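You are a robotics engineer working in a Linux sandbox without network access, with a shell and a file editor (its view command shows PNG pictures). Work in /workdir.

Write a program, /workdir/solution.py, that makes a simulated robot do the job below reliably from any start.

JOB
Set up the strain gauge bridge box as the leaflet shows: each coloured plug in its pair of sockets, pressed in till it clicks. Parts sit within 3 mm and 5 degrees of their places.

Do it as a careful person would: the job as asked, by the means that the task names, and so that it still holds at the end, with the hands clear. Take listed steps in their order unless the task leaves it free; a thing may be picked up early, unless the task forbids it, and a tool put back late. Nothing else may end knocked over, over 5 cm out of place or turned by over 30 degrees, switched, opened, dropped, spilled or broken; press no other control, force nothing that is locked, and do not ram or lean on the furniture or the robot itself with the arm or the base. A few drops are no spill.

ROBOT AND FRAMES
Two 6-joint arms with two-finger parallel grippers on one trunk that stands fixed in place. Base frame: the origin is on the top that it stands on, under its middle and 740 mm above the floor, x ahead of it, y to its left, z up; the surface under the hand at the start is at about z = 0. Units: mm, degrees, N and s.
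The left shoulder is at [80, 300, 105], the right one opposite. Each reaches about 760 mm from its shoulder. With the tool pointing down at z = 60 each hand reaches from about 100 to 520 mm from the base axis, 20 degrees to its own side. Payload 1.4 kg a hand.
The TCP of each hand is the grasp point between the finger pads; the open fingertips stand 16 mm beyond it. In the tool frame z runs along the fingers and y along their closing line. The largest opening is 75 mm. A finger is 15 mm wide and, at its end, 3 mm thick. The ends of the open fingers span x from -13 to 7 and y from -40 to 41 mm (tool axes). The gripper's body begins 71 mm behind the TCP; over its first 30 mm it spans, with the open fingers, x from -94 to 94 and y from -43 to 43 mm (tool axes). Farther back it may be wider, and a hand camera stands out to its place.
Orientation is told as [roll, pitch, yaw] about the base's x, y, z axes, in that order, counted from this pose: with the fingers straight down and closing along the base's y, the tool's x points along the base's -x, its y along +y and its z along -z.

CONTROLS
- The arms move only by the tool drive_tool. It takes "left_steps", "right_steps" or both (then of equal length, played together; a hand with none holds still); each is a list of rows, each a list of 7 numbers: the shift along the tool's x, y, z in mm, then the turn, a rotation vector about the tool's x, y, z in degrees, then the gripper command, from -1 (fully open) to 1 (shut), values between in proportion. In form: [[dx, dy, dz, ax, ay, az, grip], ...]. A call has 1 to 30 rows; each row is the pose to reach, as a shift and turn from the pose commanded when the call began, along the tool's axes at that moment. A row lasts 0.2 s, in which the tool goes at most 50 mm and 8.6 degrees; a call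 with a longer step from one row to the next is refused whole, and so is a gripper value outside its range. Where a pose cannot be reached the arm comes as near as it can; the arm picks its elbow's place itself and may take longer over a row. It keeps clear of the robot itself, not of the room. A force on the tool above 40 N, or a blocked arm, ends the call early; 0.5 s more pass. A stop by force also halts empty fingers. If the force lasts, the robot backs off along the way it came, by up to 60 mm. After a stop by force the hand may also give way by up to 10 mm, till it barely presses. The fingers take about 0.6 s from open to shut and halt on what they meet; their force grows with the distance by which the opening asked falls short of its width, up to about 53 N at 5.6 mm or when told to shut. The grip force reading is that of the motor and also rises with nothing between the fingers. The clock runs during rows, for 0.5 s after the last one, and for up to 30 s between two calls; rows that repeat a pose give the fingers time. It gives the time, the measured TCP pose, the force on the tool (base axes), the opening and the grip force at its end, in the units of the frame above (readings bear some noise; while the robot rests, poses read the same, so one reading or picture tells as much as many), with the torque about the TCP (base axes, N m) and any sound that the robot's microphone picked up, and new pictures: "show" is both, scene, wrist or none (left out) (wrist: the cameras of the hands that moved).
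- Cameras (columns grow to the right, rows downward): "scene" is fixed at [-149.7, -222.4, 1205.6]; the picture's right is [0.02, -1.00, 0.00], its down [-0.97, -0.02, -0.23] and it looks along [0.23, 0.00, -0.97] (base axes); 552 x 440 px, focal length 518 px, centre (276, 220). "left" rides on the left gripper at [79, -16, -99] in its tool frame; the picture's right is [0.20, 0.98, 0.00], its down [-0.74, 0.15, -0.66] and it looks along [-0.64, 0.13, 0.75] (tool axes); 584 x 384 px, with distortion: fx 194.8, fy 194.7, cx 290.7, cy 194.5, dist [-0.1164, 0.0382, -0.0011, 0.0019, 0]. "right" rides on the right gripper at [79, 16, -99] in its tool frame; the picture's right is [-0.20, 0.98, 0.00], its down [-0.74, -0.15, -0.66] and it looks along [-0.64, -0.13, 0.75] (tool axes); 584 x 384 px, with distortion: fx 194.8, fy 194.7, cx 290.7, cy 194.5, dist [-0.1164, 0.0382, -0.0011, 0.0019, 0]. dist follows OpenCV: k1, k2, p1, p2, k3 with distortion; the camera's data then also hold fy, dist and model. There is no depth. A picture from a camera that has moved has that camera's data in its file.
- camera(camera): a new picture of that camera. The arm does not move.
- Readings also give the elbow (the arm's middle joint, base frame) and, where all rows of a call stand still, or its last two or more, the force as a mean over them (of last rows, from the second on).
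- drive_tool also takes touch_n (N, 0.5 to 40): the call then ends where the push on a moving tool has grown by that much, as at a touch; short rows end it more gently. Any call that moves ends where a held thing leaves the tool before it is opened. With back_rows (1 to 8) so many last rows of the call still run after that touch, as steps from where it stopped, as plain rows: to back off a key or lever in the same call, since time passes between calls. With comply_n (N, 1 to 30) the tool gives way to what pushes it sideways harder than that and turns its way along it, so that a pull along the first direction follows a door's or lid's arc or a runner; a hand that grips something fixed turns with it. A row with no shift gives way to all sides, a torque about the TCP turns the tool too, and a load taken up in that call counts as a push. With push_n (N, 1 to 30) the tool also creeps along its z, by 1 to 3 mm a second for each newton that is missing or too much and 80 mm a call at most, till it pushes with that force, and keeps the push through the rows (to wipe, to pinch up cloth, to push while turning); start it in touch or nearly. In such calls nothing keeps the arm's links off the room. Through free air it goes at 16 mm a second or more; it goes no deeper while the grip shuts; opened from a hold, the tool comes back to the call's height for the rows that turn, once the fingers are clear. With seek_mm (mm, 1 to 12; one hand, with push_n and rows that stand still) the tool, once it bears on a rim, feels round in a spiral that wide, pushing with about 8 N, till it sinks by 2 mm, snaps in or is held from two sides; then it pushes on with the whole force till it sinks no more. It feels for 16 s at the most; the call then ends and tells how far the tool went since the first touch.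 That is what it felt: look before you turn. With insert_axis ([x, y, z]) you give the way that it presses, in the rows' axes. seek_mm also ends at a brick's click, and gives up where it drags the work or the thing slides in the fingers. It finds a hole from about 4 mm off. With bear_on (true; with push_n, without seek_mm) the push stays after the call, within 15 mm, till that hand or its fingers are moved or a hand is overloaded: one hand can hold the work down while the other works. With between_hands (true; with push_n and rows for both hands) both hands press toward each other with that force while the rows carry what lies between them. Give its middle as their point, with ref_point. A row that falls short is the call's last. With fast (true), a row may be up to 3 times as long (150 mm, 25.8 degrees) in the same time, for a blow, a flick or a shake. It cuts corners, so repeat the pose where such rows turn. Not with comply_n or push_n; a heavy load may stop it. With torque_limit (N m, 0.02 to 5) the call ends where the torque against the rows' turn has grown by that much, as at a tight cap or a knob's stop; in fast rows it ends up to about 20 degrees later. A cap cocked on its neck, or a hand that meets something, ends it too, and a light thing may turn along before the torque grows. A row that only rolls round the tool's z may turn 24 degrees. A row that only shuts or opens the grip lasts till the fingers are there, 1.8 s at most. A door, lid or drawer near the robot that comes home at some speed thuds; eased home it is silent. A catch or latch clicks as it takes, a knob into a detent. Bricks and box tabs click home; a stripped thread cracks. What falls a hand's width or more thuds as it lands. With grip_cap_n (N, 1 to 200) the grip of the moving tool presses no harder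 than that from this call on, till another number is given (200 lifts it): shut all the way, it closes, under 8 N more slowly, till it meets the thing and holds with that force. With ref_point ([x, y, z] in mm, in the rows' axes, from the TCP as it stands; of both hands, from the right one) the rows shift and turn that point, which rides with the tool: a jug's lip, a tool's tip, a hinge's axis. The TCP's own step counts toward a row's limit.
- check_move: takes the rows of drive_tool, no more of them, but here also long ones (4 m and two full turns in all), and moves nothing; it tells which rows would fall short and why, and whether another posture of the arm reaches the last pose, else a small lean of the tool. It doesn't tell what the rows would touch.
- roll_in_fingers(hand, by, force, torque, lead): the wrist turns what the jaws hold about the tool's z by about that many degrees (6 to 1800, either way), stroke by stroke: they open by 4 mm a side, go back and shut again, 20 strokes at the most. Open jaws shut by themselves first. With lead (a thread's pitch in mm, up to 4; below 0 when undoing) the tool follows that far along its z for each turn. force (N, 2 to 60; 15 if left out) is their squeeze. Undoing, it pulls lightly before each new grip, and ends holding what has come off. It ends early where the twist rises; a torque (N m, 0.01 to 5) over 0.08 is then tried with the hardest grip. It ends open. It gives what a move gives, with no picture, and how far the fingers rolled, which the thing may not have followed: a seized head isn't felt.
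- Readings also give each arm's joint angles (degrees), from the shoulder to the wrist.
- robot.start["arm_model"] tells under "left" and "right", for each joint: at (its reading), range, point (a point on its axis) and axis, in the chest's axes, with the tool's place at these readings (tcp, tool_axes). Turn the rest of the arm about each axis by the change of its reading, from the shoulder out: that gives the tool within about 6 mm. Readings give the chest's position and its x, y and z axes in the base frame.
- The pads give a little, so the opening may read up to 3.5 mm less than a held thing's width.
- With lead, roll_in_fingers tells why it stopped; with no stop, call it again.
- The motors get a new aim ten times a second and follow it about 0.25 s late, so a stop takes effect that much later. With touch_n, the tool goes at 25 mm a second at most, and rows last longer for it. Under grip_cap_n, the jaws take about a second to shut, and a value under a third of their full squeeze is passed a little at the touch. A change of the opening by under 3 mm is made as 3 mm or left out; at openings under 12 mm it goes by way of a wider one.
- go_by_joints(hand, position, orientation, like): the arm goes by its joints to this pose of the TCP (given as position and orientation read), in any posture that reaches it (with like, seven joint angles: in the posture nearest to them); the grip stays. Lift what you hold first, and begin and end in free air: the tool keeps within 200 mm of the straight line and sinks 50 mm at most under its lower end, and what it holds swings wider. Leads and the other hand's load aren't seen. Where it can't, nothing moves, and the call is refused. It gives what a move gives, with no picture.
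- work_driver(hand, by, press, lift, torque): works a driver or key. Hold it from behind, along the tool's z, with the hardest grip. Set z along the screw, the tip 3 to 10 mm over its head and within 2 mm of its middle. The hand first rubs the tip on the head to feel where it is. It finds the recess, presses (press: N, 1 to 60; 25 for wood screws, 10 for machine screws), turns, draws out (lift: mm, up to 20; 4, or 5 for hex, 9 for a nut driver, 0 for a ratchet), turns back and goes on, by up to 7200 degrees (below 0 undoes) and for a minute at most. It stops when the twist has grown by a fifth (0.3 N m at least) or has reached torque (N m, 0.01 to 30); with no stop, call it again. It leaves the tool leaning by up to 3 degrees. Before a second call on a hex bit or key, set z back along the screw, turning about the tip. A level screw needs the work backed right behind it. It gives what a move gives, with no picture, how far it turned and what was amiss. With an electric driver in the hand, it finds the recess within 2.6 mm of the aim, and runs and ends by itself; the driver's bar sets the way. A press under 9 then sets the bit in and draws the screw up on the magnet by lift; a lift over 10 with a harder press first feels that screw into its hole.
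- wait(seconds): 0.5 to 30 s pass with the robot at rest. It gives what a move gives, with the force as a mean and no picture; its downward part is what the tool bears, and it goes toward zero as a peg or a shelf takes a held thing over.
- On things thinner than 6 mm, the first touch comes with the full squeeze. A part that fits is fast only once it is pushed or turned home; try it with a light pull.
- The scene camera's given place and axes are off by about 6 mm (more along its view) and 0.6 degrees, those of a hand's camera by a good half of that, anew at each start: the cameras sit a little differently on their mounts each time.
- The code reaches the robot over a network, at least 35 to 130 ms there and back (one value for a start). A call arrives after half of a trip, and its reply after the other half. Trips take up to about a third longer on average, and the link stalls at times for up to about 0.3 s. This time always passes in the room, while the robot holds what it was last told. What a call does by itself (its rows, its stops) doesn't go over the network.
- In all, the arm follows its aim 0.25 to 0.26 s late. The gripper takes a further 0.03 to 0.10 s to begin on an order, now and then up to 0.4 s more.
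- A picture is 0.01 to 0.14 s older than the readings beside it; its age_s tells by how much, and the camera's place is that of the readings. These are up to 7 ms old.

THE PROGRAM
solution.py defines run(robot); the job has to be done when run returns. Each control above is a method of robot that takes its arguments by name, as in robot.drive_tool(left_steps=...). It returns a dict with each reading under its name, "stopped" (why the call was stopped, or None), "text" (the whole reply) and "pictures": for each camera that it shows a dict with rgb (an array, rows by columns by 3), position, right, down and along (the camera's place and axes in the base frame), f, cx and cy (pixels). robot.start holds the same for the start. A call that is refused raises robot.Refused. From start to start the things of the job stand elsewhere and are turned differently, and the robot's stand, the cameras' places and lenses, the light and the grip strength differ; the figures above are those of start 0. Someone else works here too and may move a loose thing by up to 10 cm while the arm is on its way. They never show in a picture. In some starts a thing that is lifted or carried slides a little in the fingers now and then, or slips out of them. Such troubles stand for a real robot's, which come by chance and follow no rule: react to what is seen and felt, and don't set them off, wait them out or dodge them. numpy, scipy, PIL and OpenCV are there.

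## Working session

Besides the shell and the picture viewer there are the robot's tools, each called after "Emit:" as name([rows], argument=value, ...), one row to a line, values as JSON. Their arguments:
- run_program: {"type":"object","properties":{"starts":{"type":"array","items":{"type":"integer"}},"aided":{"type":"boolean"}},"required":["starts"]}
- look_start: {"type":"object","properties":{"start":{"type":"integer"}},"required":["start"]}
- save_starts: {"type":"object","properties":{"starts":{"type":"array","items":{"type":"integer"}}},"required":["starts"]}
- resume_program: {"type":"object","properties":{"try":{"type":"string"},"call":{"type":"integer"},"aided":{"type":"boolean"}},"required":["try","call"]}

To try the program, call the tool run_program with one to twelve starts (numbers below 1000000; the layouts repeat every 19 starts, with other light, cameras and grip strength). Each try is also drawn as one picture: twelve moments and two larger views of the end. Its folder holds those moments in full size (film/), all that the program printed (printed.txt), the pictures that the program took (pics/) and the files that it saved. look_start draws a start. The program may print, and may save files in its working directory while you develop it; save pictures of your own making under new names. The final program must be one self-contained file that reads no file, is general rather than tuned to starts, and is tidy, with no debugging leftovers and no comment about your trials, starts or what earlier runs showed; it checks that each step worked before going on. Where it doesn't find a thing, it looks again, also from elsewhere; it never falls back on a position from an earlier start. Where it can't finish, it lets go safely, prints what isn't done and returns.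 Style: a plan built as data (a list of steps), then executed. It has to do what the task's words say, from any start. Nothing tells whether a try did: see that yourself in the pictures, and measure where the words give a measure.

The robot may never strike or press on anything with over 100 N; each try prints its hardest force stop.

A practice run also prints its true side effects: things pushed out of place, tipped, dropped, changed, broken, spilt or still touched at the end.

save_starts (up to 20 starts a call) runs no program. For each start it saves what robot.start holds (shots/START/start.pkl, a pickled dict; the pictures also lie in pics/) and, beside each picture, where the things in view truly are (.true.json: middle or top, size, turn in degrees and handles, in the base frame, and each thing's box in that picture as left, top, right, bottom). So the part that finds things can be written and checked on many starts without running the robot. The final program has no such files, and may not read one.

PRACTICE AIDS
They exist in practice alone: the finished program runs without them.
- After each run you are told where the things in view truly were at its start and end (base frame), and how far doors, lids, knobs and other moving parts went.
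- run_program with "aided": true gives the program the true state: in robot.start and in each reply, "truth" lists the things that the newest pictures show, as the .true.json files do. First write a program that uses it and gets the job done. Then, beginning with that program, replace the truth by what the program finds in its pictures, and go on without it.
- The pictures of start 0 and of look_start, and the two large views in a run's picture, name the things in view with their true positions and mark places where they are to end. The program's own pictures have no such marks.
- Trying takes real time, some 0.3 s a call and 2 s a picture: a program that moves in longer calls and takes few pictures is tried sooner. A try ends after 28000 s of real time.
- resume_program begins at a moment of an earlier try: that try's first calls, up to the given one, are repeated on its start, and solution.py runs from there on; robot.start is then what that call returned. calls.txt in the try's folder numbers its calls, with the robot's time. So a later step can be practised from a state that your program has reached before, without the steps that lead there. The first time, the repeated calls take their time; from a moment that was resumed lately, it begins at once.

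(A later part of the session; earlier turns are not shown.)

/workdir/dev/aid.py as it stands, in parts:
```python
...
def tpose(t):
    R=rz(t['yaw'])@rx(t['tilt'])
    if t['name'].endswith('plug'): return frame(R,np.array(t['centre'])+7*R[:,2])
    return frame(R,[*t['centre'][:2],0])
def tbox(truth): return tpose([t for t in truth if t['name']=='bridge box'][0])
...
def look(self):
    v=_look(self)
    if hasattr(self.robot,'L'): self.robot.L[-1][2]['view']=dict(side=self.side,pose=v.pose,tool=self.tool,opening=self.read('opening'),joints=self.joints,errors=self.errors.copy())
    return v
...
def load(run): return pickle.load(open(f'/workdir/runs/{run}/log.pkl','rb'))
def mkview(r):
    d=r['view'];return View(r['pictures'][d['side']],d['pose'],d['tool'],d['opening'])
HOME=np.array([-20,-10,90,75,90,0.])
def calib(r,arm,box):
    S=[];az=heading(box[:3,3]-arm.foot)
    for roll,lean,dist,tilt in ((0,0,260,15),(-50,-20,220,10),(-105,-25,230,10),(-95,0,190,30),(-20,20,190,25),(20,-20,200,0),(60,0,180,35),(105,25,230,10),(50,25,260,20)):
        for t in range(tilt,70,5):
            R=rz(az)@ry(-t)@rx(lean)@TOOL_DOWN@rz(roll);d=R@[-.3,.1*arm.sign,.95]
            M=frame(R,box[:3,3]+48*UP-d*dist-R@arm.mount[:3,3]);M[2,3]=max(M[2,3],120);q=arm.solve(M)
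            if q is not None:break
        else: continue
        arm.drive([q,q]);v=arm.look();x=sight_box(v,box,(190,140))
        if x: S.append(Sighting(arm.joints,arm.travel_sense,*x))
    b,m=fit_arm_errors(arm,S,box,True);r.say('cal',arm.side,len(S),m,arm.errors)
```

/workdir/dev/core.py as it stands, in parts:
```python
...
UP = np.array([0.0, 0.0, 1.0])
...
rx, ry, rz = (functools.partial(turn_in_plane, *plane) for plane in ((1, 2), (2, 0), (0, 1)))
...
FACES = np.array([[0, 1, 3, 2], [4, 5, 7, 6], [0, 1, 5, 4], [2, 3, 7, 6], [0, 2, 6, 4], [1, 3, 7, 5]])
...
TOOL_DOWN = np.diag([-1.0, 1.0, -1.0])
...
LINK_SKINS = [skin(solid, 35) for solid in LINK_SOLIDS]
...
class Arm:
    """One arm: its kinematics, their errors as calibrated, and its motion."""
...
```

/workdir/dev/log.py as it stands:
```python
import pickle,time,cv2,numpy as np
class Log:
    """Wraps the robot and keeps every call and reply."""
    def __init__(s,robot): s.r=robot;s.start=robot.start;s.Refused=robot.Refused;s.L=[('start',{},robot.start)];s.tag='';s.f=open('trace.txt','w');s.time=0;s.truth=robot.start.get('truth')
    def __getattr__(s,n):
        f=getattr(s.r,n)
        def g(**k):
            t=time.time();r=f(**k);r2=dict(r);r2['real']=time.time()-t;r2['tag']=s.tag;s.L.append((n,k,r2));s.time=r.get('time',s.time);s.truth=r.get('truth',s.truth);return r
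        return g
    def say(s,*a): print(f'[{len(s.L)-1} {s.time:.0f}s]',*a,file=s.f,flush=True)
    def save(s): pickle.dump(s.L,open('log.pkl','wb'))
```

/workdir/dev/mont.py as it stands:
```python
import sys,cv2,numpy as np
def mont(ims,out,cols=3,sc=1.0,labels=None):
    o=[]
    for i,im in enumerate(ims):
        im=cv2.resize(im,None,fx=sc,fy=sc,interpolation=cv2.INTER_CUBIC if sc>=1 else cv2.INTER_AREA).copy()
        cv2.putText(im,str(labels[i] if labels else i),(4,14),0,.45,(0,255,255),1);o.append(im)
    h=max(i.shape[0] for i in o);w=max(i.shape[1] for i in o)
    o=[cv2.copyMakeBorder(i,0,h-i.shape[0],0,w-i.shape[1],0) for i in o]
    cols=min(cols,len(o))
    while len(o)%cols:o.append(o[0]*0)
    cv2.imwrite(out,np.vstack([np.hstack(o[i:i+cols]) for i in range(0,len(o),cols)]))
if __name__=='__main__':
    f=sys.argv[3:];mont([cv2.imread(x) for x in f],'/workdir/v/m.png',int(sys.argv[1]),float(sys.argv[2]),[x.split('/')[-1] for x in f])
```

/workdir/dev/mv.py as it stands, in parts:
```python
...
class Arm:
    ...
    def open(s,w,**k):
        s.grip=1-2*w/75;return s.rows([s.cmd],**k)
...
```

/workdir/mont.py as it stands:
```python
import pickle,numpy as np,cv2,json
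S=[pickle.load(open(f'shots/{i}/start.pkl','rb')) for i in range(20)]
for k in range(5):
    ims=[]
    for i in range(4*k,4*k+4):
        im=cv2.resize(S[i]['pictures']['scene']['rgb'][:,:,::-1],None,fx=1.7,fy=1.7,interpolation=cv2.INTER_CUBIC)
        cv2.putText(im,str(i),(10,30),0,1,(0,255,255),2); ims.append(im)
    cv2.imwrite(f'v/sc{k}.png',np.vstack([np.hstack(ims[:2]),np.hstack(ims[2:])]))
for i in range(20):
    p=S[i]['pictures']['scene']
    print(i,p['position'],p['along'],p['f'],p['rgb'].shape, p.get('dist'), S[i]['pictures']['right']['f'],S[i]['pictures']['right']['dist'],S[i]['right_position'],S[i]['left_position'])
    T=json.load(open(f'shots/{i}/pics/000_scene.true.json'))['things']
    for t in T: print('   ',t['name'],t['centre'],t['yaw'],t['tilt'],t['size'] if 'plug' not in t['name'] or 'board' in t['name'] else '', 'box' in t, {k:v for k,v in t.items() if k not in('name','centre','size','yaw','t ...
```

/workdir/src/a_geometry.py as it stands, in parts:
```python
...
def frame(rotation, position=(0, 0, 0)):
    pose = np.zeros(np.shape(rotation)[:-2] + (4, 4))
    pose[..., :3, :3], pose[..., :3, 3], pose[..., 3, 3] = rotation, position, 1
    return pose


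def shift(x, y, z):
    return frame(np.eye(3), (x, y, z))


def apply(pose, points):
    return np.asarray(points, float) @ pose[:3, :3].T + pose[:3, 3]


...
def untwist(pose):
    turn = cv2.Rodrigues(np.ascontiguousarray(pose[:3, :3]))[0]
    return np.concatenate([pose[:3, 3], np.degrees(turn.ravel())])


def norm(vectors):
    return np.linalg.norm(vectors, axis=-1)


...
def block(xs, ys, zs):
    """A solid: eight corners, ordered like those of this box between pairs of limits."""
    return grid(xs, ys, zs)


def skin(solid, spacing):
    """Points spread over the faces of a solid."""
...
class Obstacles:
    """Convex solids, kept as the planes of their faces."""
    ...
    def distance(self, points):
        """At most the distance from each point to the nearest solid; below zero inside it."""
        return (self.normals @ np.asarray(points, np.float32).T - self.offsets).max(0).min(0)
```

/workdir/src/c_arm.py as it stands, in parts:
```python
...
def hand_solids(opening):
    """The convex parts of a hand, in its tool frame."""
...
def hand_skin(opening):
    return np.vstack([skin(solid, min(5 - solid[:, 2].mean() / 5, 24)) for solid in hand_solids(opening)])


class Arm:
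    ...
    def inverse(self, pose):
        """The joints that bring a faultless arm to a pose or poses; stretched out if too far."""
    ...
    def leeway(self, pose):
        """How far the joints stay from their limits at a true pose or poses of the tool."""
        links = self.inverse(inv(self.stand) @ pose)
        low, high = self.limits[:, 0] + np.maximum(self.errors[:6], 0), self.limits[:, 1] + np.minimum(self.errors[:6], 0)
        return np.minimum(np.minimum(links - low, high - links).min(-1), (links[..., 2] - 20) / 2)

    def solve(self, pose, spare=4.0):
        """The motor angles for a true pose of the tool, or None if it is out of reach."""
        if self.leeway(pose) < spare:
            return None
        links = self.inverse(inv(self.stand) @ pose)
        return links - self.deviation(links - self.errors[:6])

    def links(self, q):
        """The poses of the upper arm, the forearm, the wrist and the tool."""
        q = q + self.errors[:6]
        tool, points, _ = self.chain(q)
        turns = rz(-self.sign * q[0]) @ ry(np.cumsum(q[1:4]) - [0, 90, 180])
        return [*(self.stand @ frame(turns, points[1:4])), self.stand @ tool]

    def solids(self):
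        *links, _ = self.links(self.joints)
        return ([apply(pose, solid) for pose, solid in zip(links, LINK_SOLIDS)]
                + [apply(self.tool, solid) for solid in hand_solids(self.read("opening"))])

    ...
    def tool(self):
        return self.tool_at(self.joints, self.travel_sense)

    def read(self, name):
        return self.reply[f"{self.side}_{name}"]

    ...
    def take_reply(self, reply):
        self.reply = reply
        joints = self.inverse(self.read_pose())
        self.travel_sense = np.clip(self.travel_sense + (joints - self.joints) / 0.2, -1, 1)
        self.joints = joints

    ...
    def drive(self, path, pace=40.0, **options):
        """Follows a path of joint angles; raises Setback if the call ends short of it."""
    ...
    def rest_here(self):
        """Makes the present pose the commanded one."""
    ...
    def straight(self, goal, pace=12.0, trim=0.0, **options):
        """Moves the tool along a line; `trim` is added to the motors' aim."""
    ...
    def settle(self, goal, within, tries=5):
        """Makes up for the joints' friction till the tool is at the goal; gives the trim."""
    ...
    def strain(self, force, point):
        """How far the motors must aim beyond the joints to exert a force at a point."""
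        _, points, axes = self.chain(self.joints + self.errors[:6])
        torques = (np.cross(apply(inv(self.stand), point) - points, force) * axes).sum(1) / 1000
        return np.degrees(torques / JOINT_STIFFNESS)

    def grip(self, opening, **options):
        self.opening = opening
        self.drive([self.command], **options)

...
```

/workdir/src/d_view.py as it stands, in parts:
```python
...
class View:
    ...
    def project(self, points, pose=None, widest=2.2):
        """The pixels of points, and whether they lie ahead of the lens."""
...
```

View /workdir/v/m.png

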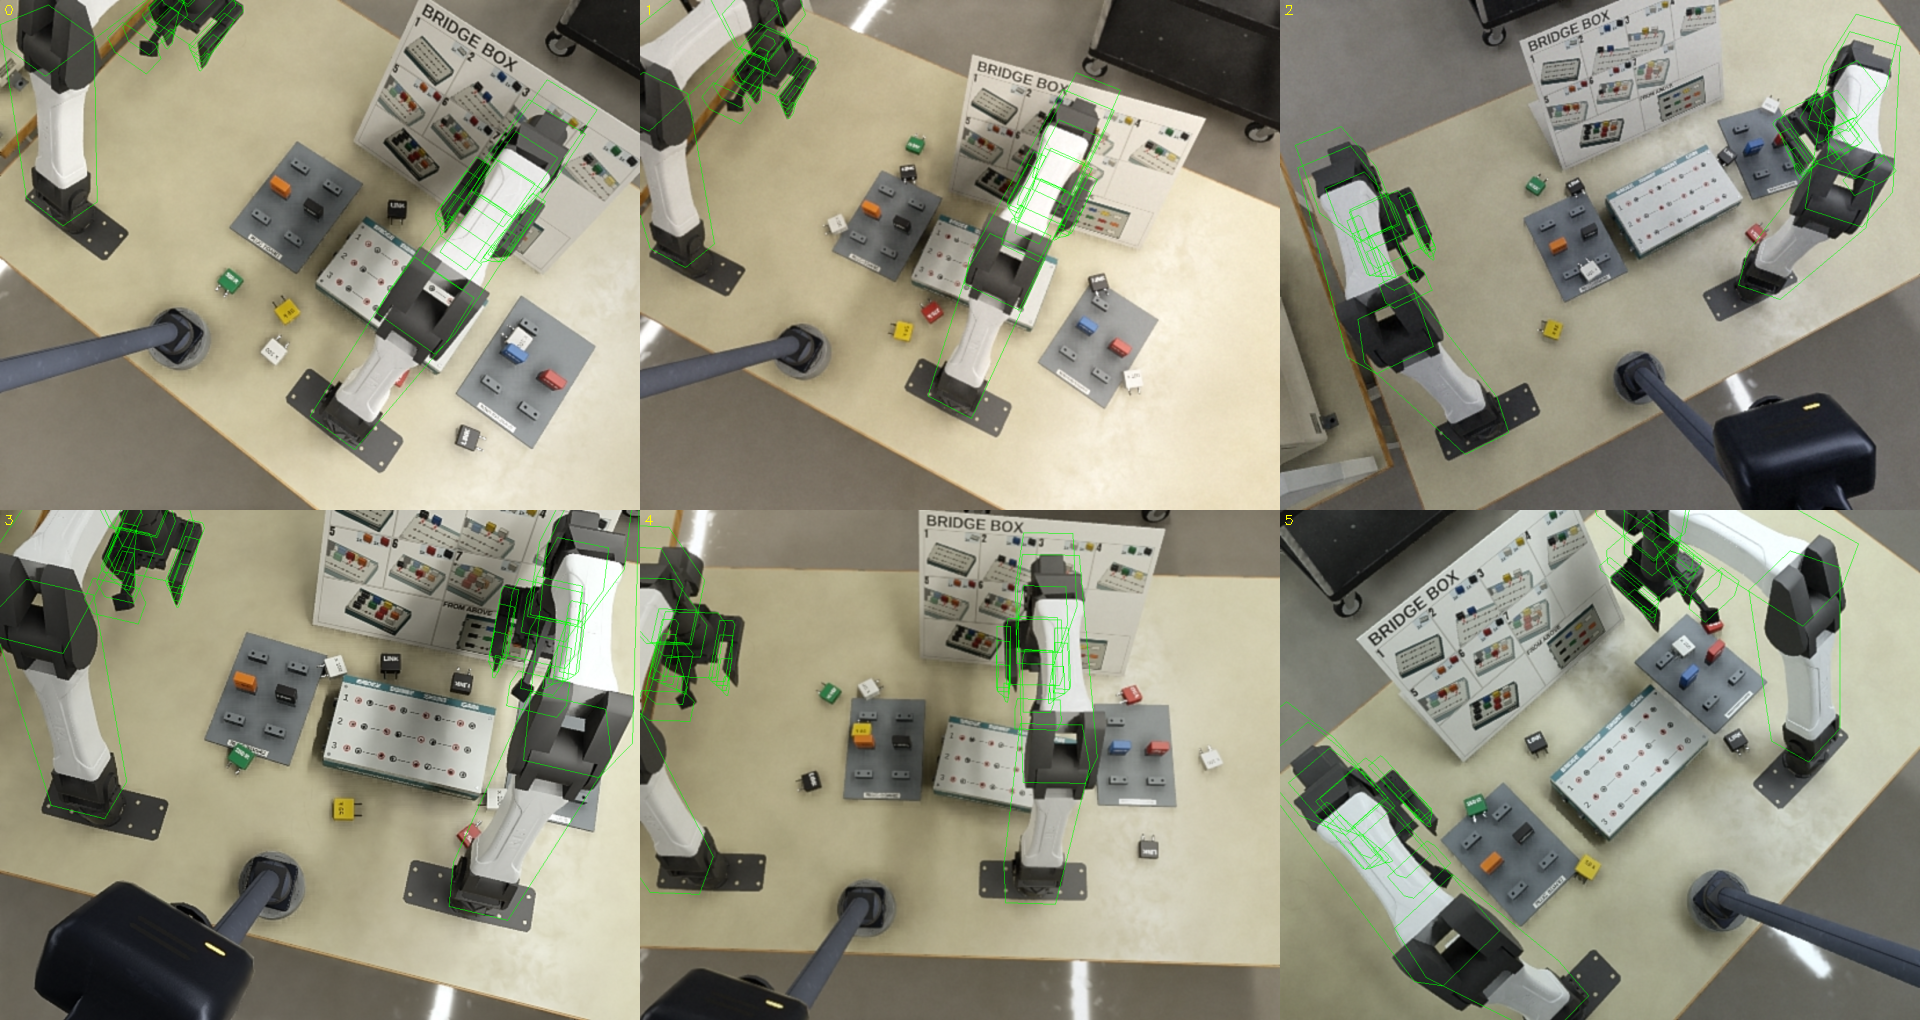

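```bash
cd /workdir && cat > t.py <<'E'
import sys;sys.path.insert(0,'/workdir/dev')
from aid import *
from scipy.spatial.transform import Rotation
B={'N':TOOL_DOWN@rz(90),'W':TOOL_DOWN,'L':rx(90)@TOOL_DOWN};WD={'N':34,'W':16,'L':46}
def G(k,ang,flip,p): return k,frame(B[k]@ry(ang)@rz(180*flip),p)@shift(0,0,-11)
K={'Wtop':G('W',0,0,(0,0,4)),'Ntop':G('N',0,0,(0,0,6)),'Wpin':G('W',180,0,(0,0,-11)),'Npin':G('N',180,0,(0,0,-9))}
for z in(-6,0,8):
  for f in(0,1):
    g=G('N',90,f,(0,0,z));K[f'Np{z}{"t" if g[1][2,0]>0 else "p"}']=g
for f in(0,1):
    g=G('L',0,f,(9.5,0,-7));K[f'L{f}']=g
    g=G('W',90,f,(0,0,0));K[f'Ws{f}']=(g[0],g[1]@shift(0,0,-5))
for a in(-30,30,-60,60): K[f'Wpin{a}']=G('W',180+a,0,(0,0,-11))
def clr(a,b):
    return min(Obstacles([apply(x[1],s) for s in hand_solids(WD[x[0]]+o)]).distance(apply(y[1],hand_skin(WD[y[0]]+14-o))).min() for x,y in((a,b),) for o in(0,14))
class R: pass
r=R();r.start=pickle.load(open(f'shots/3/start.pkl','rb'));L,Rr=Arm(r,'left'),Arm(r,'right')
n=60000;P=frame(Rotation.random(n,0).as_matrix(),np.random.uniform((150,-100,110),(340,150,260),(n,3)))
print(' '*8,*[f'{k:>12}' for k in('Wtop','Ntop','Wpin','Npin','Np0t')])
for n,a in K.items():
    print(f'{n:8}',*['%5.0f %5.0f |'%tuple(clr(a,(K[m][0],frame(rz(s))@K[m][1])) for s in(0,180)) for m in('Wtop','Ntop','Wpin','Npin','Np0t')])
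for l,m in(('Np0t','Wtop'),('Np0p','Wtop'),('Wpin','Wtop'),('Npin','Wtop'),('Wpin','Np0t'),('Wpin','Np0p'),('Npin','Np8p')):
  for s in(0,180):
    A,Bq=P@K[l][1],P@frame(rz(s))@K[m][1]
    w=np.minimum(L.leeway(A),Rr.leeway(Bq));w=np.minimum(w,130-np.maximum(L.inverse(A)[:,2],Rr.inverse(Bq)[:,2]));i=w.argmax();print(l,m,s,(w>12).sum(),w[i].round(),P[i,:3,3].round(),L.inverse(A[i]).round(),Rr.inverse(Bq[i]).round())
E
python3 t.py
```

```text
                 Wtop         Ntop         Wpin         Npin         Np0t
Wtop       -10   -18 |   -20   -20 |     5     5 |     9     9 |     3     3 |
Ntop       -20   -20 |   -10   -18 |     9     9 |     5     5 |     0     1 |
Wpin         5     5 |    10    10 |   -10   -18 |   -20   -20 |    -1    -1 |
Npin         8     8 |     5     5 |   -20   -20 |   -10   -18 |     1   -10 |
Np-6t        6     6 |     0     1 |    -3    -3 |     0   -17 |   -11     2 |
Np-6p       -1    -1 |   -17     1 |     3     3 |    -2    -0 |   -18     2 |
Np0t         2     2 |     0     1 |    -1    -1 |     1   -17 |   -10     2 |
Np0p        -3    -3 |   -17     1 |     6     6 |     1     0 |   -18     2 |
Np8t         0     0 |    -1    -5 |     2     2 |     1   -17 |   -10     2 |
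Np8p        -5    -5 |   -17    -2 |     9     9 |     4     0 |   -18     2 |
L0          -4    -4 |    -4    -2 |    -5    -5 |    -2    -6 |   -17     8 |
Ws0          1     0 |    -2    -2 |     2   -12 |    -5    -5 |    -5    -5 |
L1          -4    -4 |    -2     0 |    -5    -5 |     0    -6 |   -27     8 |
Ws1        -12     1 |    -5    -5 |     2     2 |    -2    -2 |    -5    -5 |
Wpin-30      4     4 |    14    14 |   -15   -17 |   -20   -20 |    -0    -0 |
Wpin30       4     4 |    10    10 |   -22   -14 |   -14   -14 |    -5    -5 |
Wpin-60      3     3 |    11    11 |   -20   -21 |   -14   -14 |    -6    -6 |
Wpin60       2     2 |     2     2 |   -13   -14 |    -7    -7 |    -7    -7 |
Np0t Wtop 0 61 24.0 [278.  -5. 231.] [27. 11. 95. 58. 28. 57.] [ 81.   6.  96.  64. 144. -74.]
Np0t Wtop 180 70 26.0 [306.  28. 208.] [ 19.   8. 104.  56.  30.  77.] [ 54.  -0.  91.  52. 104.  69.]
Np0p Wtop 0 62 23.0 [188.  34. 204.] [ 45. -15. 106.  65.  44. -75.] [ 90.  -7. 105.  51. 120. -70.]
Np0p Wtop 180 380 34.0 [300.  -4. 249.] [ 67.  -1.  88.  51. 122. -19.] [29.  3. 87. 54. 39.  0.]
Wpin Wtop 0 0 0.0 [290. 136. 257.] [ -7. -26. 130.  38.  20.  74.] [ 45.  19. 125. -87.  29. -25.]
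Wpin Wtop 180 0 3.0 [264. 146. 186.] [ -9.   1. 122.  78.  12. -13.] [ 46.  32. 126. -85.  43. 110.]
Npin Wtop 0 0 0.0 [316.  96. 220.] [  7. -14. 117.  38.  16. -42.] [ 36.  29. 124. -86.  35. 118.]
Npin Wtop 180 0 4.0 [322. 121. 239.] [ -2.  12. 108.  80.   6.  28.] [ 39.  14. 119. -52.  40.  55.]
Wpin Np0t 0 382 31.0 [300.  17. 196.] [25.  4. 99. 49. 37. 17.] [ 55.   3.  88.  52.  90. -25.]
Wpin Np0t 180 80 24.0 [292.  83. 250.] [ 66. -21. 106.  60. 117. -94.] [ 45.  13.  73.  61.  40. -78.]
Wpin Np0p 0 74 29.0 [328. -57. 233.] [ 54.   3.  84.  49. 103.  61.] [ 14.   3. 101.  58.  34.  77.]
Wpin Np0p 180 84 24.0 [292.  83. 250.] [ 66. -21. 106.  60. 117. -94.] [37. 19. 79. 58. 36. 90.]
Npin Np8p 0 1 14.0 [162.   7. 133.] [ 41.  12. 104.  73.  46.  51.] [ 103.    8.  116.   67.  140. -101.]
Npin Np8p 180 121 28.0 [325. 123. 246.] [ 61. -13. 102.  55. 137. -18.] [37. 28. 76. 35. 30. 82.]
```

```bash
cd /workdir && cat >> dev/aid.py <<'E'
BB={'N':TOOL_DOWN@rz(90),'W':TOOL_DOWN,'L':rx(90)@TOOL_DOWN};WD={'N':34,'W':16,'L':46}
def GG(k,ang,flip,p): return frame(BB[k]@ry(ang)@rz(180*flip),p)@shift(0,0,-11)
E
cat > t.py <<'E'
import sys;sys.path.insert(0,'/workdir/dev')
from aid import *
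W=GG('W',0,0,(0,0,5))
for f in(0,1):
  for z in(-8,-4,0,6):
    print('cam to top' if GG('N',90,f,(0,0,z))[2,0]>0 else 'cam to pins',z,[round(float(min(Obstacles([apply(GG('N',a,f,(0,0,z)),s) for s in hand_solids(34+o)]).distance(apply(W,hand_skin(16+12-o))).min() for o in(0,12)))) for a in(60,70,80,90,100,110,120,130)])
E
python3 t.py
cat > solution.py <<'E'
import sys;sys.path.insert(0,'/workdir/dev')
from aid import *
from scipy.spatial.transform import Rotation
def run(robot):
    r=Log(robot)
    try: body(r)
    except Setback as e: r.say(e)
    finally: r.save()
def body(r):
    a=Arm(r,'right');l=Arm(r,'left');a.rest_here();l.rest_here();B=tbox(r.truth);T0=r.truth
    PARK=np.array([-40,-15,80,80,90,0.])
    for x in(a,l): x.drive([x.command+[0,-15,5,0,0,0]]);calib(r,x,B);x.drive([PARK])
    def rep(a,t,M): r.say(t,(a.tool-M)[:3,3].round(1),untwist(inv(M)@a.tool)[3:].round(1),'F',a.read('contact_force'),a.read('opening'),[(k,v) for k,v in a.reply.items() if not k.startswith(('left','right','chest')) and k not in('stopped','text','time','truth','pictures')] or '')
    def tr(n,near):
        L=[]
        for x in(a,l): x.look();L+=r.truth
        t=min([t for t in L if t['name'].startswith(n)],key=lambda t:norm(t['centre']-near[:3,3]));r.say('   truth',n,t['centre'],t['yaw'],t['tilt'],'exp',apply(near,[0,0,-7]));return tpose(t)
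    def ins(P,G,n,Fs=(4,8,12,16,20,24,28,32)):
        S=P@G;a.drive([a.solve(shift(0,0,60)@S)]);a.look();a.straight(shift(0,0,19)@S);t=a.settle(shift(0,0,19)@S,.7);rep(a,'hover',S);tr(n,a.tool@inv(G))
        a.straight(shift(0,0,10)@S,pace=3,trim=t);rep(a,'z10',S)
        for F in Fs:
            h=min(a.tool[2,3]-S[2,3],10)
            a.drive([a.solve(shift(0,0,h)@S)+a.strain(-F*UP,P[:3,3])],pace=6);rep(a,f' F{F}',S)
            if a.reply.get('heard'):break
        a.drive([a.joints],pace=10);a.grip(a.read('opening')+10);a.straight(shift(0,0,50)@S);tr(n,P);a.drive([PARK])
    def fetch(n,near):
        l.opening=50;P=tpose(min([t for t in T0 if t['name'].startswith(n)],key=lambda t:norm(np.subtract(t['centre'],near))))
        for k in range(2):
            if k:P=tr(n,P)
            c=[(P@frame(rz(s)),GG('N',ang,f,(0,0,-6))) for f,ang in((1,90),(0,110)) for s in(0,180)]
            P,G=[(p,g) for p,g in c if (p@g)[2,2]<-.7 and l.solve(p@g) is not None][0];M=P@G
            l.drive([l.solve(shift(0,0,50)@M,1)+[0,-10,0,0,0,0],l.solve(shift(0,0,40)@M,1)])
        l.straight(M);l.settle(M,1);rep(l,'at',M);l.look();l.grip(0);rep(l,'grip',M)
        l.straight(shift(0,0,80)@M,30);tr(n,l.tool@inv(G));r.say('cam to top',G[2,0])
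        N=100000;H=frame(Rotation.random(N,0).as_matrix(),np.random.uniform((150,-100,110),(320,150,230),(N,3)));best=[]
        for f in(0,1):
            W=GG('W',0,f,(0,0,5));w=np.minimum(l.leeway(H@G),a.leeway(H@W));w=np.minimum(w,130-np.maximum(l.inverse(H@G)[:,2],a.inverse(H@W)[:,2]));best.append((w.max(),H[w.argmax()],W))
        w,H,W=max(best,key=lambda x:x[0]);r.say(w,H[:3,3],l.solve(H@G),a.solve(H@W))
        l.drive([l.solve(H@G)]);l.settle(H@G,1,2);H=l.tool@inv(G);a.opening=30;M=H@W
        a.drive([a.solve(M@shift(0,0,-70),1)]);r.camera(camera='scene');a.straight(M@shift(0,0,-25));t=a.settle(M@shift(0,0,-25),1);tr(n,H)
        a.straight(M,trim=t);rep(a,'in',M);a.settle(M,.8);rep(a,'in',M);tr(n,H);r.camera(camera='scene');a.grip(0);rep(a,'grip',M);l.grip(46);rep(l,'open',H@G);l.straight(H@G@shift(0,0,-50));l.drive([PARK]);a.drive([a.command]);tr(n,a.tool@inv(W))
        return W
    for n,near,xy in(('green',(144,-19,8),(-28,-8)),('black',(258,196,8),(-28,-50))):
        W=fetch(n,near);P=max([B@frame(rz(s),(*xy,64)) for s in(0,180)],key=lambda p:a.leeway(p@W));ins(P,W,n)
E
```

```text
cam to top -8 [1, 3, 5, 6, 7, 7, 9, 9]
cam to top -4 [-1, 2, 4, 5, 5, 6, 7, 7]
cam to top 0 [-2, 1, 2, 4, 4, 5, 6, 6]
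cam to top 6 [-4, -2, -1, 1, 2, 3, 4, 4]
cam to pins -8 [-17, -9, -3, 1, 2, 4, 6, 7]
cam to pins -4 [-15, -12, -4, -1, 1, 3, 4, 6]
cam to pins 0 [-17, -12, -6, -3, 0, 2, 3, 4]
cam to pins 6 [-14, -10, -6, -4, -3, -1, 0, 2]
```

```bash
cd /workdir && sed -i 's/for f,ang in((1,90),(0,110))/for f,ang in((0,90),(1,120))/' solution.py
```

```text
(no output)
```

Emit:
run_program(starts=[14], aided=true)

```text
start 14: the program ran to its end; ended at 50 s after 41 calls; force stops 0; side effects: none; picture: runs/010_start14/film.png
truly, at the start (base frame, mm): bridge box middle [294.0, -208.0, 24.0], turned -94.0 degrees; black link plug middle [326.0, 8.0, 31.0], turned -90.0 degrees; blue dummy plug middle [299.0, -411.0, 31.0], turned -92.0 degrees; yellow shunt plug middle [145.0, -169.0, 8.0], turned -41.0 degrees; white gain plug middle [424.0, -52.0, 8.0], turned 70.0 degrees; black link plug middle [384.0, -388.0, 14.0], turned 68.0 degrees; green dummy plug middle [144.0, -19.0, 8.0], turned 44.0 degrees; red shunt plug middle [409.0, -479.0, 13.0], turned 121.0 degrees; orange gain plug middle [326.0, 80.0, 31.0], turned -90.0 degrees; black link plug middle [258.0, 196.0, 8.0], turned 45.0 degrees; red shunt plug middle [296.0, -483.0, 31.0], turned -92.0 degrees; white gain plug middle [338.0, -619.0, 8.0], turned -121.0 degrees; leaflet middle [578.0, -231.0, 133.0], turned -96.0 degrees; resistor board middle [295.0, -447.0, 11.0], turned -92.0 degrees; plug board middle [324.0, 44.0, 11.0], turned -90.0 degrees
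truly, at the end (base frame, mm): bridge box middle [294.0, -208.0, 24.0], turned -94.0 degrees; black link plug middle [326.0, 8.0, 31.0], turned -90.0 degrees; blue dummy plug middle [299.0, -411.0, 31.0], turned -92.0 degrees; yellow shunt plug middle [145.0, -169.0, 8.0], turned -41.0 degrees; white gain plug middle [424.0, -52.0, 8.0], turned 70.0 degrees; black link plug middle [384.0, -388.0, 14.0], turned 68.0 degrees; green dummy plug middle [144.0, -19.0, 8.0], turned 44.0 degrees; red shunt plug middle [409.0, -479.0, 13.0], turned 121.0 degrees; orange gain plug middle [326.0, 80.0, 31.0], turned -90.0 degrees; black link plug middle [258.0, 196.0, 8.0], turned 45.0 degrees; red shunt plug middle [296.0, -483.0, 31.0], turned -92.0 degrees; white gain plug middle [338.0, -619.0, 8.0], turned -121.0 degrees; plug board middle [324.0, 44.0, 11.0], turned -90.0 degrees; resistor board middle [295.0, -447.0, 11.0], turned -92.0 degrees; leaflet middle [578.0, -231.0, 133.0], turned -96.0 degrees
```

```bash
cd /workdir && cat runs/010*/trace.txt
```

```text
[21 24s] cal right 9 [1.4  1.31 1.7  1.9  1.56 1.69 1.36 1.28 1.67] [-0.   -0.08 -0.83 -0.38  0.34 -0.4  -0.54  0.63  7.08 -0.42 -0.08 -0.06 -1.49  1.54 -4.2  -0.02 -0.56 -0.1 ]
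[41 50s] the left arm stopped: row 1 (row 1: the arm would meet the other arm; short by 4.0 mm and 7.0 degrees)
```

```bash
cd /workdir && cat > t.py <<'E'
import sys;sys.path.insert(0,'/workdir/dev')
from aid import *
L=load('010_start14')
class R: pass
r=R();r.start=L[0][2];l,a=Arm(r,'left'),Arm(r,'right')
l.take_reply(L[-2][2]);a.take_reply(L[-2][2]);print(l.joints,a.joints,l.tool[:3,3])
for i,s in enumerate(a.solids()[:3]): print(i,[round(float(Obstacles([s]).distance(skin(x,8)).min())) for x in l.solids()])
E
python3 t.py; sed -i 's/PARK=np.array(\[-40,-15,80,80,90,0.\])/PARK=np.array([-60,-30,90,75,90,0.])/' solution.py
```

```text
[ 85.64  43.59  51.57  69.15 121.17 -81.7 ] [-40.17 -14.66  80.08  80.08  89.55  -0.22] [ 221.47 -185.13  138.81]
0 [205, 39, -12, 155, 132, 101, 80, 107, 76, 42, 21, 26, 45, 27, 99, 159]
1 [207, 41, 15, 256, 228, 205, 195, 257, 230, 207, 197, 173, 135, 64, 129, 161]
2 [360, 186, 160, 288, 286, 284, 283, 222, 208, 202, 202, 218, 240, 235, 192, 180]
```

Emit:
run_program(starts=[14], aided=true)

```text
start 14: the program ran to its end; ended at 49 s after 39 calls; force stops 0; side effects: none; picture: runs/011_start14/film.png
truly, at the start (base frame, mm): bridge box middle [294.0, -208.0, 24.0], turned -94.0 degrees; black link plug middle [326.0, 8.0, 31.0], turned -90.0 degrees; blue dummy plug middle [299.0, -411.0, 31.0], turned -92.0 degrees; yellow shunt plug middle [145.0, -169.0, 8.0], turned -41.0 degrees; white gain plug middle [424.0, -52.0, 8.0], turned 70.0 degrees; black link plug middle [384.0, -388.0, 14.0], turned 68.0 degrees; green dummy plug middle [144.0, -19.0, 8.0], turned 44.0 degrees; red shunt plug middle [409.0, -479.0, 13.0], turned 121.0 degrees; orange gain plug middle [326.0, 80.0, 31.0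], turned -90.0 degrees; black link plug middle [258.0, 196.0, 8.0], turned 45.0 degrees; red shunt plug middle [296.0, -483.0, 31.0], turned -92.0 degrees; white gain plug middle [338.0, -619.0, 8.0], turned -121.0 degrees; leaflet middle [578.0, -231.0, 133.0], turned -96.0 degrees; resistor board middle [295.0, -447.0, 11.0], turned -92.0 degrees; plug board middle [324.0, 44.0, 11.0], turned -90.0 degrees
truly, at the end (base frame, mm): bridge box middle [294.0, -208.0, 24.0], turned -94.0 degrees; black link plug middle [326.0, 8.0, 31.0], turned -90.0 degrees; blue dummy plug middle [299.0, -411.0, 31.0], turned -92.0 degrees; yellow shunt plug middle [145.0, -169.0, 8.0], turned -41.0 degrees; white gain plug middle [424.0, -52.0, 8.0], turned 70.0 degrees; black link plug middle [384.0, -388.0, 14.0], turned 68.0 degrees; red shunt plug middle [409.0, -479.0, 13.0], turned 121.0 degrees; orange gain plug middle [326.0, 80.0, 31.0], turned -90.0 degrees; black link plug middle [258.0, 196.0, 8.0], turned 45.0 degrees; red shunt plug middle [296.0, -483.0, 31.0], turned -92.0 degrees; white gain plug middle [338.0, -619.0, 8.0], turned -121.0 degrees; plug board middle [324.0, 44.0, 11.0], turned -90.0 degrees; resistor board middle [295.0, -447.0, 11.0], turned -92.0 degrees; leaflet middle [578.0, -231.0, 133.0], turned -96.0 degrees
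```

```bash
cd /workdir && cat runs/011*/trace.txt
```

```text
[21 24s] cal right 9 [1.21 1.61 2.09 0.96 1.43 1.05 1.36 0.93 1.3 ] [-0.   -0.17 -0.73 -0.46  0.39 -0.38 -0.43  0.68  7.   -0.37 -0.08 -0.06 -1.5   1.61 -3.93  0.02 -0.5  -0.08]
[39 49s] the left arm stopped: row 8 (row 8: the arm would meet the other arm; short by 10.0 mm and 8.0 degrees)
```

```bash
cd /workdir && python3 - <<'E'
p='dev/aid.py';s=open(p).read()
s=s.replace("def calib(r,arm,box):","def calib(r,arm,box,other=None):")
s=s.replace("if q is not None:break","if q is not None and (other is None or Obstacles(other.solids()).distance(np.vstack([apply(p,k) for p,k in zip(arm.links(q),LINK_SKINS+[hand_skin(75)])])).min()>40):break")
open(p,'w').write(s)
E
sed -i 's/calib(r,x,B);/calib(r,x,B,a if x is l else l);/' solution.py
```

```text
(no output)
```

Emit:
run_program(starts=[14], aided=true)

```text
start 14: the program ran to its end; ended at 176 s after 163 calls; force stops 0; side effects: none; picture: runs/012_start14/film.png
truly, at the start (base frame, mm): bridge box middle [294.0, -208.0, 24.0], turned -94.0 degrees; black link plug middle [326.0, 8.0, 31.0], turned -90.0 degrees; blue dummy plug middle [299.0, -411.0, 31.0], turned -92.0 degrees; yellow shunt plug middle [145.0, -169.0, 8.0], turned -41.0 degrees; white gain plug middle [424.0, -52.0, 8.0], turned 70.0 degrees; black link plug middle [384.0, -388.0, 14.0], turned 68.0 degrees; green dummy plug middle [144.0, -19.0, 8.0], turned 44.0 degrees; red shunt plug middle [409.0, -479.0, 13.0], turned 121.0 degrees; orange gain plug middle [326.0, 80.0, 31.0], turned -90.0 degrees; black link plug middle [258.0, 196.0, 8.0], turned 45.0 degrees; red shunt plug middle [296.0, -483.0, 31.0], turned -92.0 degrees; white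 gain plug middle [338.0, -619.0, 8.0], turned -121.0 degrees; leaflet middle [578.0, -231.0, 133.0], turned -96.0 degrees; resistor board middle [295.0, -447.0, 11.0], turned -92.0 degrees; plug board middle [324.0, 44.0, 11.0], turned -90.0 degrees
truly, at the end (base frame, mm): bridge box middle [294.0, -208.0, 24.0], turned -94.0 degrees; black link plug middle [326.0, 7.0, 31.0], turned -90.0 degrees; blue dummy plug middle [299.0, -411.0, 31.0], turned -92.0 degrees; yellow shunt plug middle [145.0, -169.0, 8.0], turned -41.0 degrees; white gain plug middle [424.0, -52.0, 8.0], turned 70.0 degrees; black link plug middle [384.0, -388.0, 14.0], turned 68.0 degrees; green dummy plug middle [259.0, -173.0, 56.0], turned 86.0 degrees; red shunt plug middle [409.0, -479.0, 13.0], turned 121.0 degrees; orange gain plug middle [326.0, 81.0, 31.0], turned -90.0 degrees; black link plug middle [305.0, 44.0, 14.0], turned -87.0 degrees; red shunt plug middle [296.0, -483.0, 31.0], turned -92.0 degrees; white gain plug middle [338.0, -619.0, 8.0], turned -121.0 degrees; resistor board middle [295.0, -447.0, 11.0], turned -92.0 degrees
```

```bash
cd /workdir && cat runs/012*/trace.txt
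```

```text
[21 24s] cal right 9 [0.6  1.36 1.85 1.09 1.25 1.4  0.91 1.06 1.7 ] [-0.   -0.09 -0.72 -0.5   0.37 -0.41 -0.52  0.69  6.99 -0.41 -0.05 -0.04 -1.62  1.61 -3.77  0.01 -0.53 -0.1 ]
[37 46s] cal left 7 [3.79 6.52 3.06 3.92 5.91 2.26 3.88] [ 0.01  1.48 -1.18  4.8   1.78 -2.74  0.68 -7.03  9.82  0.18 -0.11 -0.07 17.19  2.63  3.02 -0.03 -1.02 -0.57]
[43 60s]    truth green [144.0, -19.0, 8.0] 44.0 90 exp [144. -19.   8.]
[50 66s] at [-0.9  0.1  7. ] [ 0.2 -0.5 -0. ] F [-0.7, 4.5, 11.4] 49.9 
[52 67s] grip [-0.5 -0.7  7.2] [ 0.4 -0.6  0.4] F [-1.5, 1.5, 10.9] 33.3 
[55 69s]    truth green [143.0, -18.0, 77.0] 44.0 91 exp [143.76 -19.02  85.38]
[55 69s] cam to top -0.8660254037844387
[55 69s] 26.166331918725856 [294.87  52.5  204.95] [ 22.56  -6.32 106.52  47.96  29.49 -28.96] [31.25 19.01 88.78 49.46 27.97 53.93]
[64 79s]    truth green [292.0, 58.0, 194.0] 7.0 64 exp [292.59  58.91 202.84]
[65 80s] in [ 0.5 -3.  -0.2] [ 0.3 -0.3  0.8] F [2.5, -1.3, 0.4] 30.4 
[70 84s] in [ 0.   1.  -1.6] [ 0.2 -0.  -0. ] F [2.0, -1.3, 0.3] 30.4 
[72 84s]    truth green [293.0, 62.0, 192.0] 8.0 65 exp [292.59  58.91 202.84]
[74 85s] grip [-0.9 -0.5 -5.8] [ 0.7 -0.1  0.1] F [-3.1, -2.9, 0.3] 15.4 
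[75 86s] open [1.9 0.8 1.3] [-0.3 -0.2 -0.1] F [0.4, -1.2, -0.2] 46.1 
[80 93s]    truth green [295.0, 63.0, 193.0] 7.0 64 exp [291.96  58.53 197.06]
[84 99s] hover [-0.3  0.2 18.9] [ 0.1 -0.4  0.1] F [2.0, 2.5, 2.7] 15.0 
[86 99s]    truth green [286.0, -174.0, 71.0] 86.0 2 exp [ 287.76 -179.19   75.91]
[87 100s] z10 [-0.5  0.2 18.5] [ 0.5 -0.3  0. ] F [2.9, 0.9, 8.5] 15.0 
[88 101s]  F4 [-0.7  0.3 18.6] [ 0.5 -0.5  0. ] F [-0.7, -1.1, 8.4] 15.0 
[89 102s]  F8 [-0.9  0.5 18.3] [ 0.4 -0.5  0. ] F [-0.3, 0.2, 14.2] 15.0 
[90 103s]  F12 [-1.   0.6 18.1] [ 0.3 -0.5  0. ] F [1.0, -0.5, 16.9] 15.0 
[91 104s]  F16 [-1.   0.5 17.5] [ 0.3 -0.5  0.1] F [-0.7, -0.6, 20.6] 15.0 
[92 105s]  F20 [-2.   0.3 16.4] [ 0.2 -0.5 -0. ] F [-0.2, -0.6, 24.2] 15.0 
[93 106s]  F24 [-3.   0.4 13.8] [-0.5 -0.3 -0. ] F [-0.1, -0.8, 25.8] 15.0 
[94 107s]  F28 [-2.9  0.4 13.5] [-0.6 -0.3 -0. ] F [-3.1, -2.7, 29.3] 15.0 
[95 108s]  F32 [-3.4  0.5 13. ] [-0.7 -0.4  0. ] F [2.6, 1.5, 35.3] 15.0 
[100 112s]    truth green [258.0, -172.0, 56.0] 86.0 90 exp [ 287.97 -179.51   57.  ]
[104 120s]    truth black [258.0, 196.0, 8.0] 45.0 90 exp [258. 196.   8.]
[111 126s] at [-2.4  1.   5.9] [ 0.3  0.1 -0.4] F [-12.0, 4.1, 17.8] 50.2 
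[113 127s] grip [-1.2 -0.   6.2] [ 0.3 -0.4 -0.1] F [-8.2, 3.5, 16.2] 33.0 
[116 128s]    truth black [254.0, 196.0, 76.0] 45.0 91 exp [255.89 196.55  85.16]
[116 128s] cam to top -0.8660254037844387
[116 128s] 23.395850914990945 [284.48   8.59 221.97] [ 37.17 -14.15 109.19  33.97  46.92 -29.17] [ 27.98  -0.88 105.45  36.64  36.53  46.91]
[125 138s]    truth black [285.0, 15.0, 208.0] 1.0 63 exp [284.24  14.05 218.33]
[126 139s] in [-0.5 -3.9  1.8] [ 0.5 -0.3  0.4] F [5.1, -3.2, 4.1] 30.1 
[131 143s] in [ 0.1  0.3 -1.4] [ 0.1  0.  -0.1] F [3.5, -0.4, 0.3] 30.1 
[133 143s]    truth black [285.0, 23.0, 201.0] 3.0 66 exp [284.24  14.05 218.33]
[135 144s] grip [ 0.5 -1.  -4.5] [ 1.1 -0.2  0.4] F [0.6, -3.9, -1.7] 0.0 
[136 145s] open [ 2.   2.9 -2.8] [-1.   1.  -0.3] F [0.3, 1.5, -0.2] 46.1 [('heard', 'thud')]
[141 152s]    truth black [326.0, 7.0, 31.0] -90.0 0 exp [284.23  14.78 214.04]
[146 159s] hover [ 0.1 -0.4 18.5] [ 0.1  0.3 -0. ] F [0.3, -1.1, 0.7] 0.0 
[148 159s]    truth black [326.0, 7.0, 31.0] -90.0 0 exp [ 246.24 -177.15   75.53]
[149 160s] z10 [ 0.6 -0.1  9.9] [ 0.1  0.3 -0. ] F [1.0, -0.2, 0.8] 0.0 
[150 161s]  F4 [-1.9  0.9  5.7] [-0.8  0.1 -0. ] F [1.8, 1.5, 1.1] 0.0 
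[151 162s]  F8 [-1.7  2.1 -1.5] [-1.1 -0.2 -0. ] F [3.7, 3.9, 3.2] 0.0 
[152 163s]  F12 [-1.6  2.4 -2.3] [-1.1 -0.2 -0. ] F [2.0, 1.9, 15.4] 0.0 
[153 164s]  F16 [-2.   2.4 -2.2] [-0.8 -0.6 -0. ] F [-0.7, -0.1, 16.3] 0.0 
[154 165s]  F20 [-2.1  2.5 -2.4] [-0.8 -0.6 -0. ] F [-1.4, -0.2, 19.3] 0.0 
[155 165s]  F24 [-2.1  2.6 -2.8] [-0.9 -0.6  0. ] F [-1.3, -1.2, 23.4] 0.0 
[156 166s]  F28 [-3.5  1.4 -5.3] [-1.4 -0.1  0. ] F [-0.4, 0.6, 25.9] 0.0 
[157 167s]  F32 [-3.8  1.3 -6.1] [-1.5 -0.   0.1] F [0.4, -0.2, 31.5] 0.0 
[162 171s]    truth black [326.0, 7.0, 31.0] -90.0 0 exp [ 246.07 -176.58   57.  ]
```

```bash
cd /workdir && cat >> dev/aid.py <<'E'
def wire(im,v,solid,col,sc,org=(0,0)):
    px,_=v.project(solid);px=(px+.5-org)*sc
    for f in FACES: cv2.polylines(im,[(px[f]*16).astype(np.int32)],True,col,1,cv2.LINE_AA,4)
def crop(v,p,half=(70,50),sc=4):
    c=v.project(p)[0].round().astype(int);o=c-half
    im=cv2.warpAffine(v.rgb[...,::-1].clip(0,255).astype(np.uint8),np.float32([[sc,0,(-o[0]+.5)*sc-.5],[0,sc,(-o[1]+.5)*sc-.5]]),(half[0]*2*sc,half[1]*2*sc),flags=cv2.INTER_CUBIC);return im,o
BODY_=block((-17,17),(-8,8),(-16,16))
E
cat > t.py <<'E'
import sys;sys.path.insert(0,'/workdir/dev')
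from aid import *
from mont import mont
L=load('012_start14');ims=[]
for i in(51,55,63,64,71,72,83,85,116,124,132,133):
    r=L[i][2];v=mkview(r);T=r['view']['tool'];im,o=crop(v,T[:3,3],(58,48))
    t=min([t for t in r['truth'] if t['name'].endswith('plug')],key=lambda t:norm(t['centre']-T[:3,3]))
    if i in(51,55,116):wire(im,v,apply(tpose(t),BODY_),(255,0,255),4,o)
    for s in hand_solids(r['view']['opening'])[0:5:4]:wire(im,v,apply(T,s),(0,255,255),4,o)
    ims.append(im)
mont(ims,'v/m.png',4,1)
E
python3 t.py
```

```text
Traceback (most recent call last):
  File "/workdir/t.py", line 6, in <module>
    r=L[i][2];v=mkview(r);T=r['view']['tool'];im,o=crop(v,T[:3,3],(58,48))
                ~~~~~~^^^
  File "/workdir/dev/aid.py", line 18, in mkview
    d=r['view'];return View(r['pictures'][d['side']],d['pose'],d['tool'],d['opening'])
      ~^^^^^^^^
KeyError: 'view'
```

View /workdir/v/m.png

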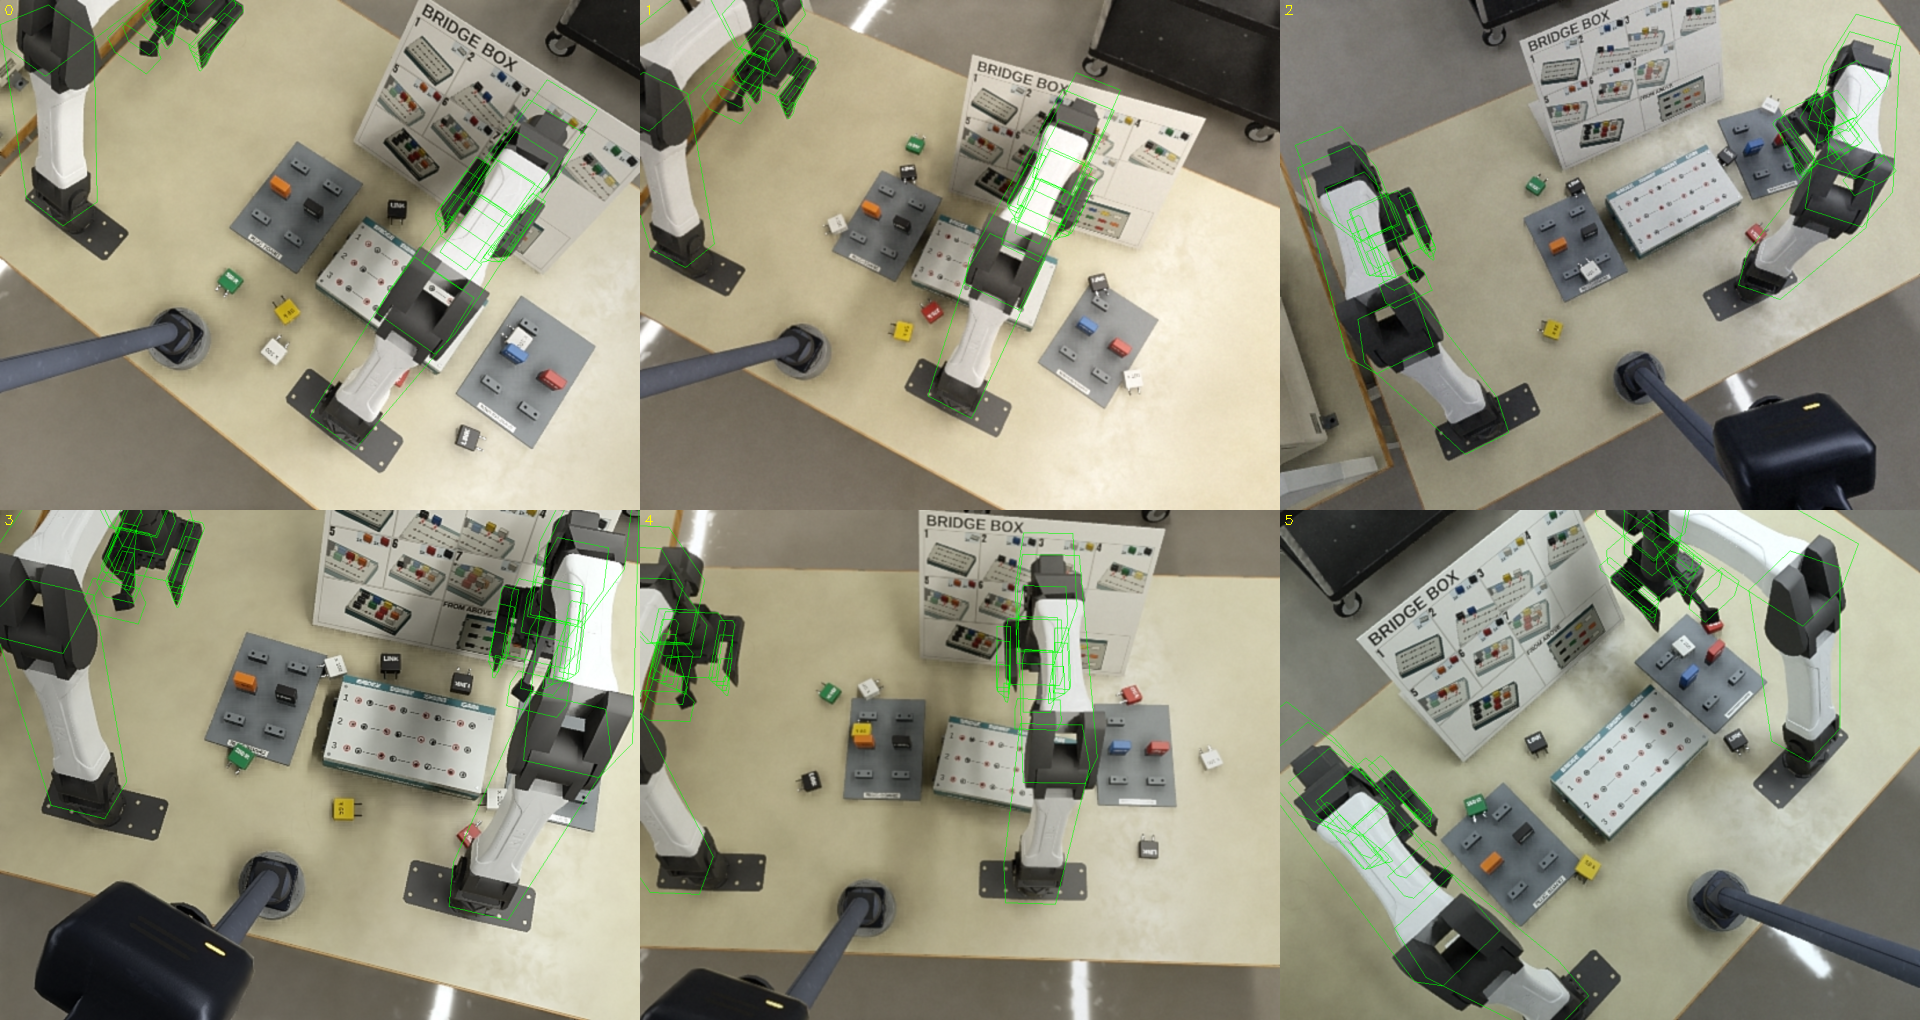

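```bash
cd /workdir && rm -f v/m.png; sed -i 's/71,72,83,85/71,72,82,85/' t.py; python3 t.py
```

```text
(no output)
```

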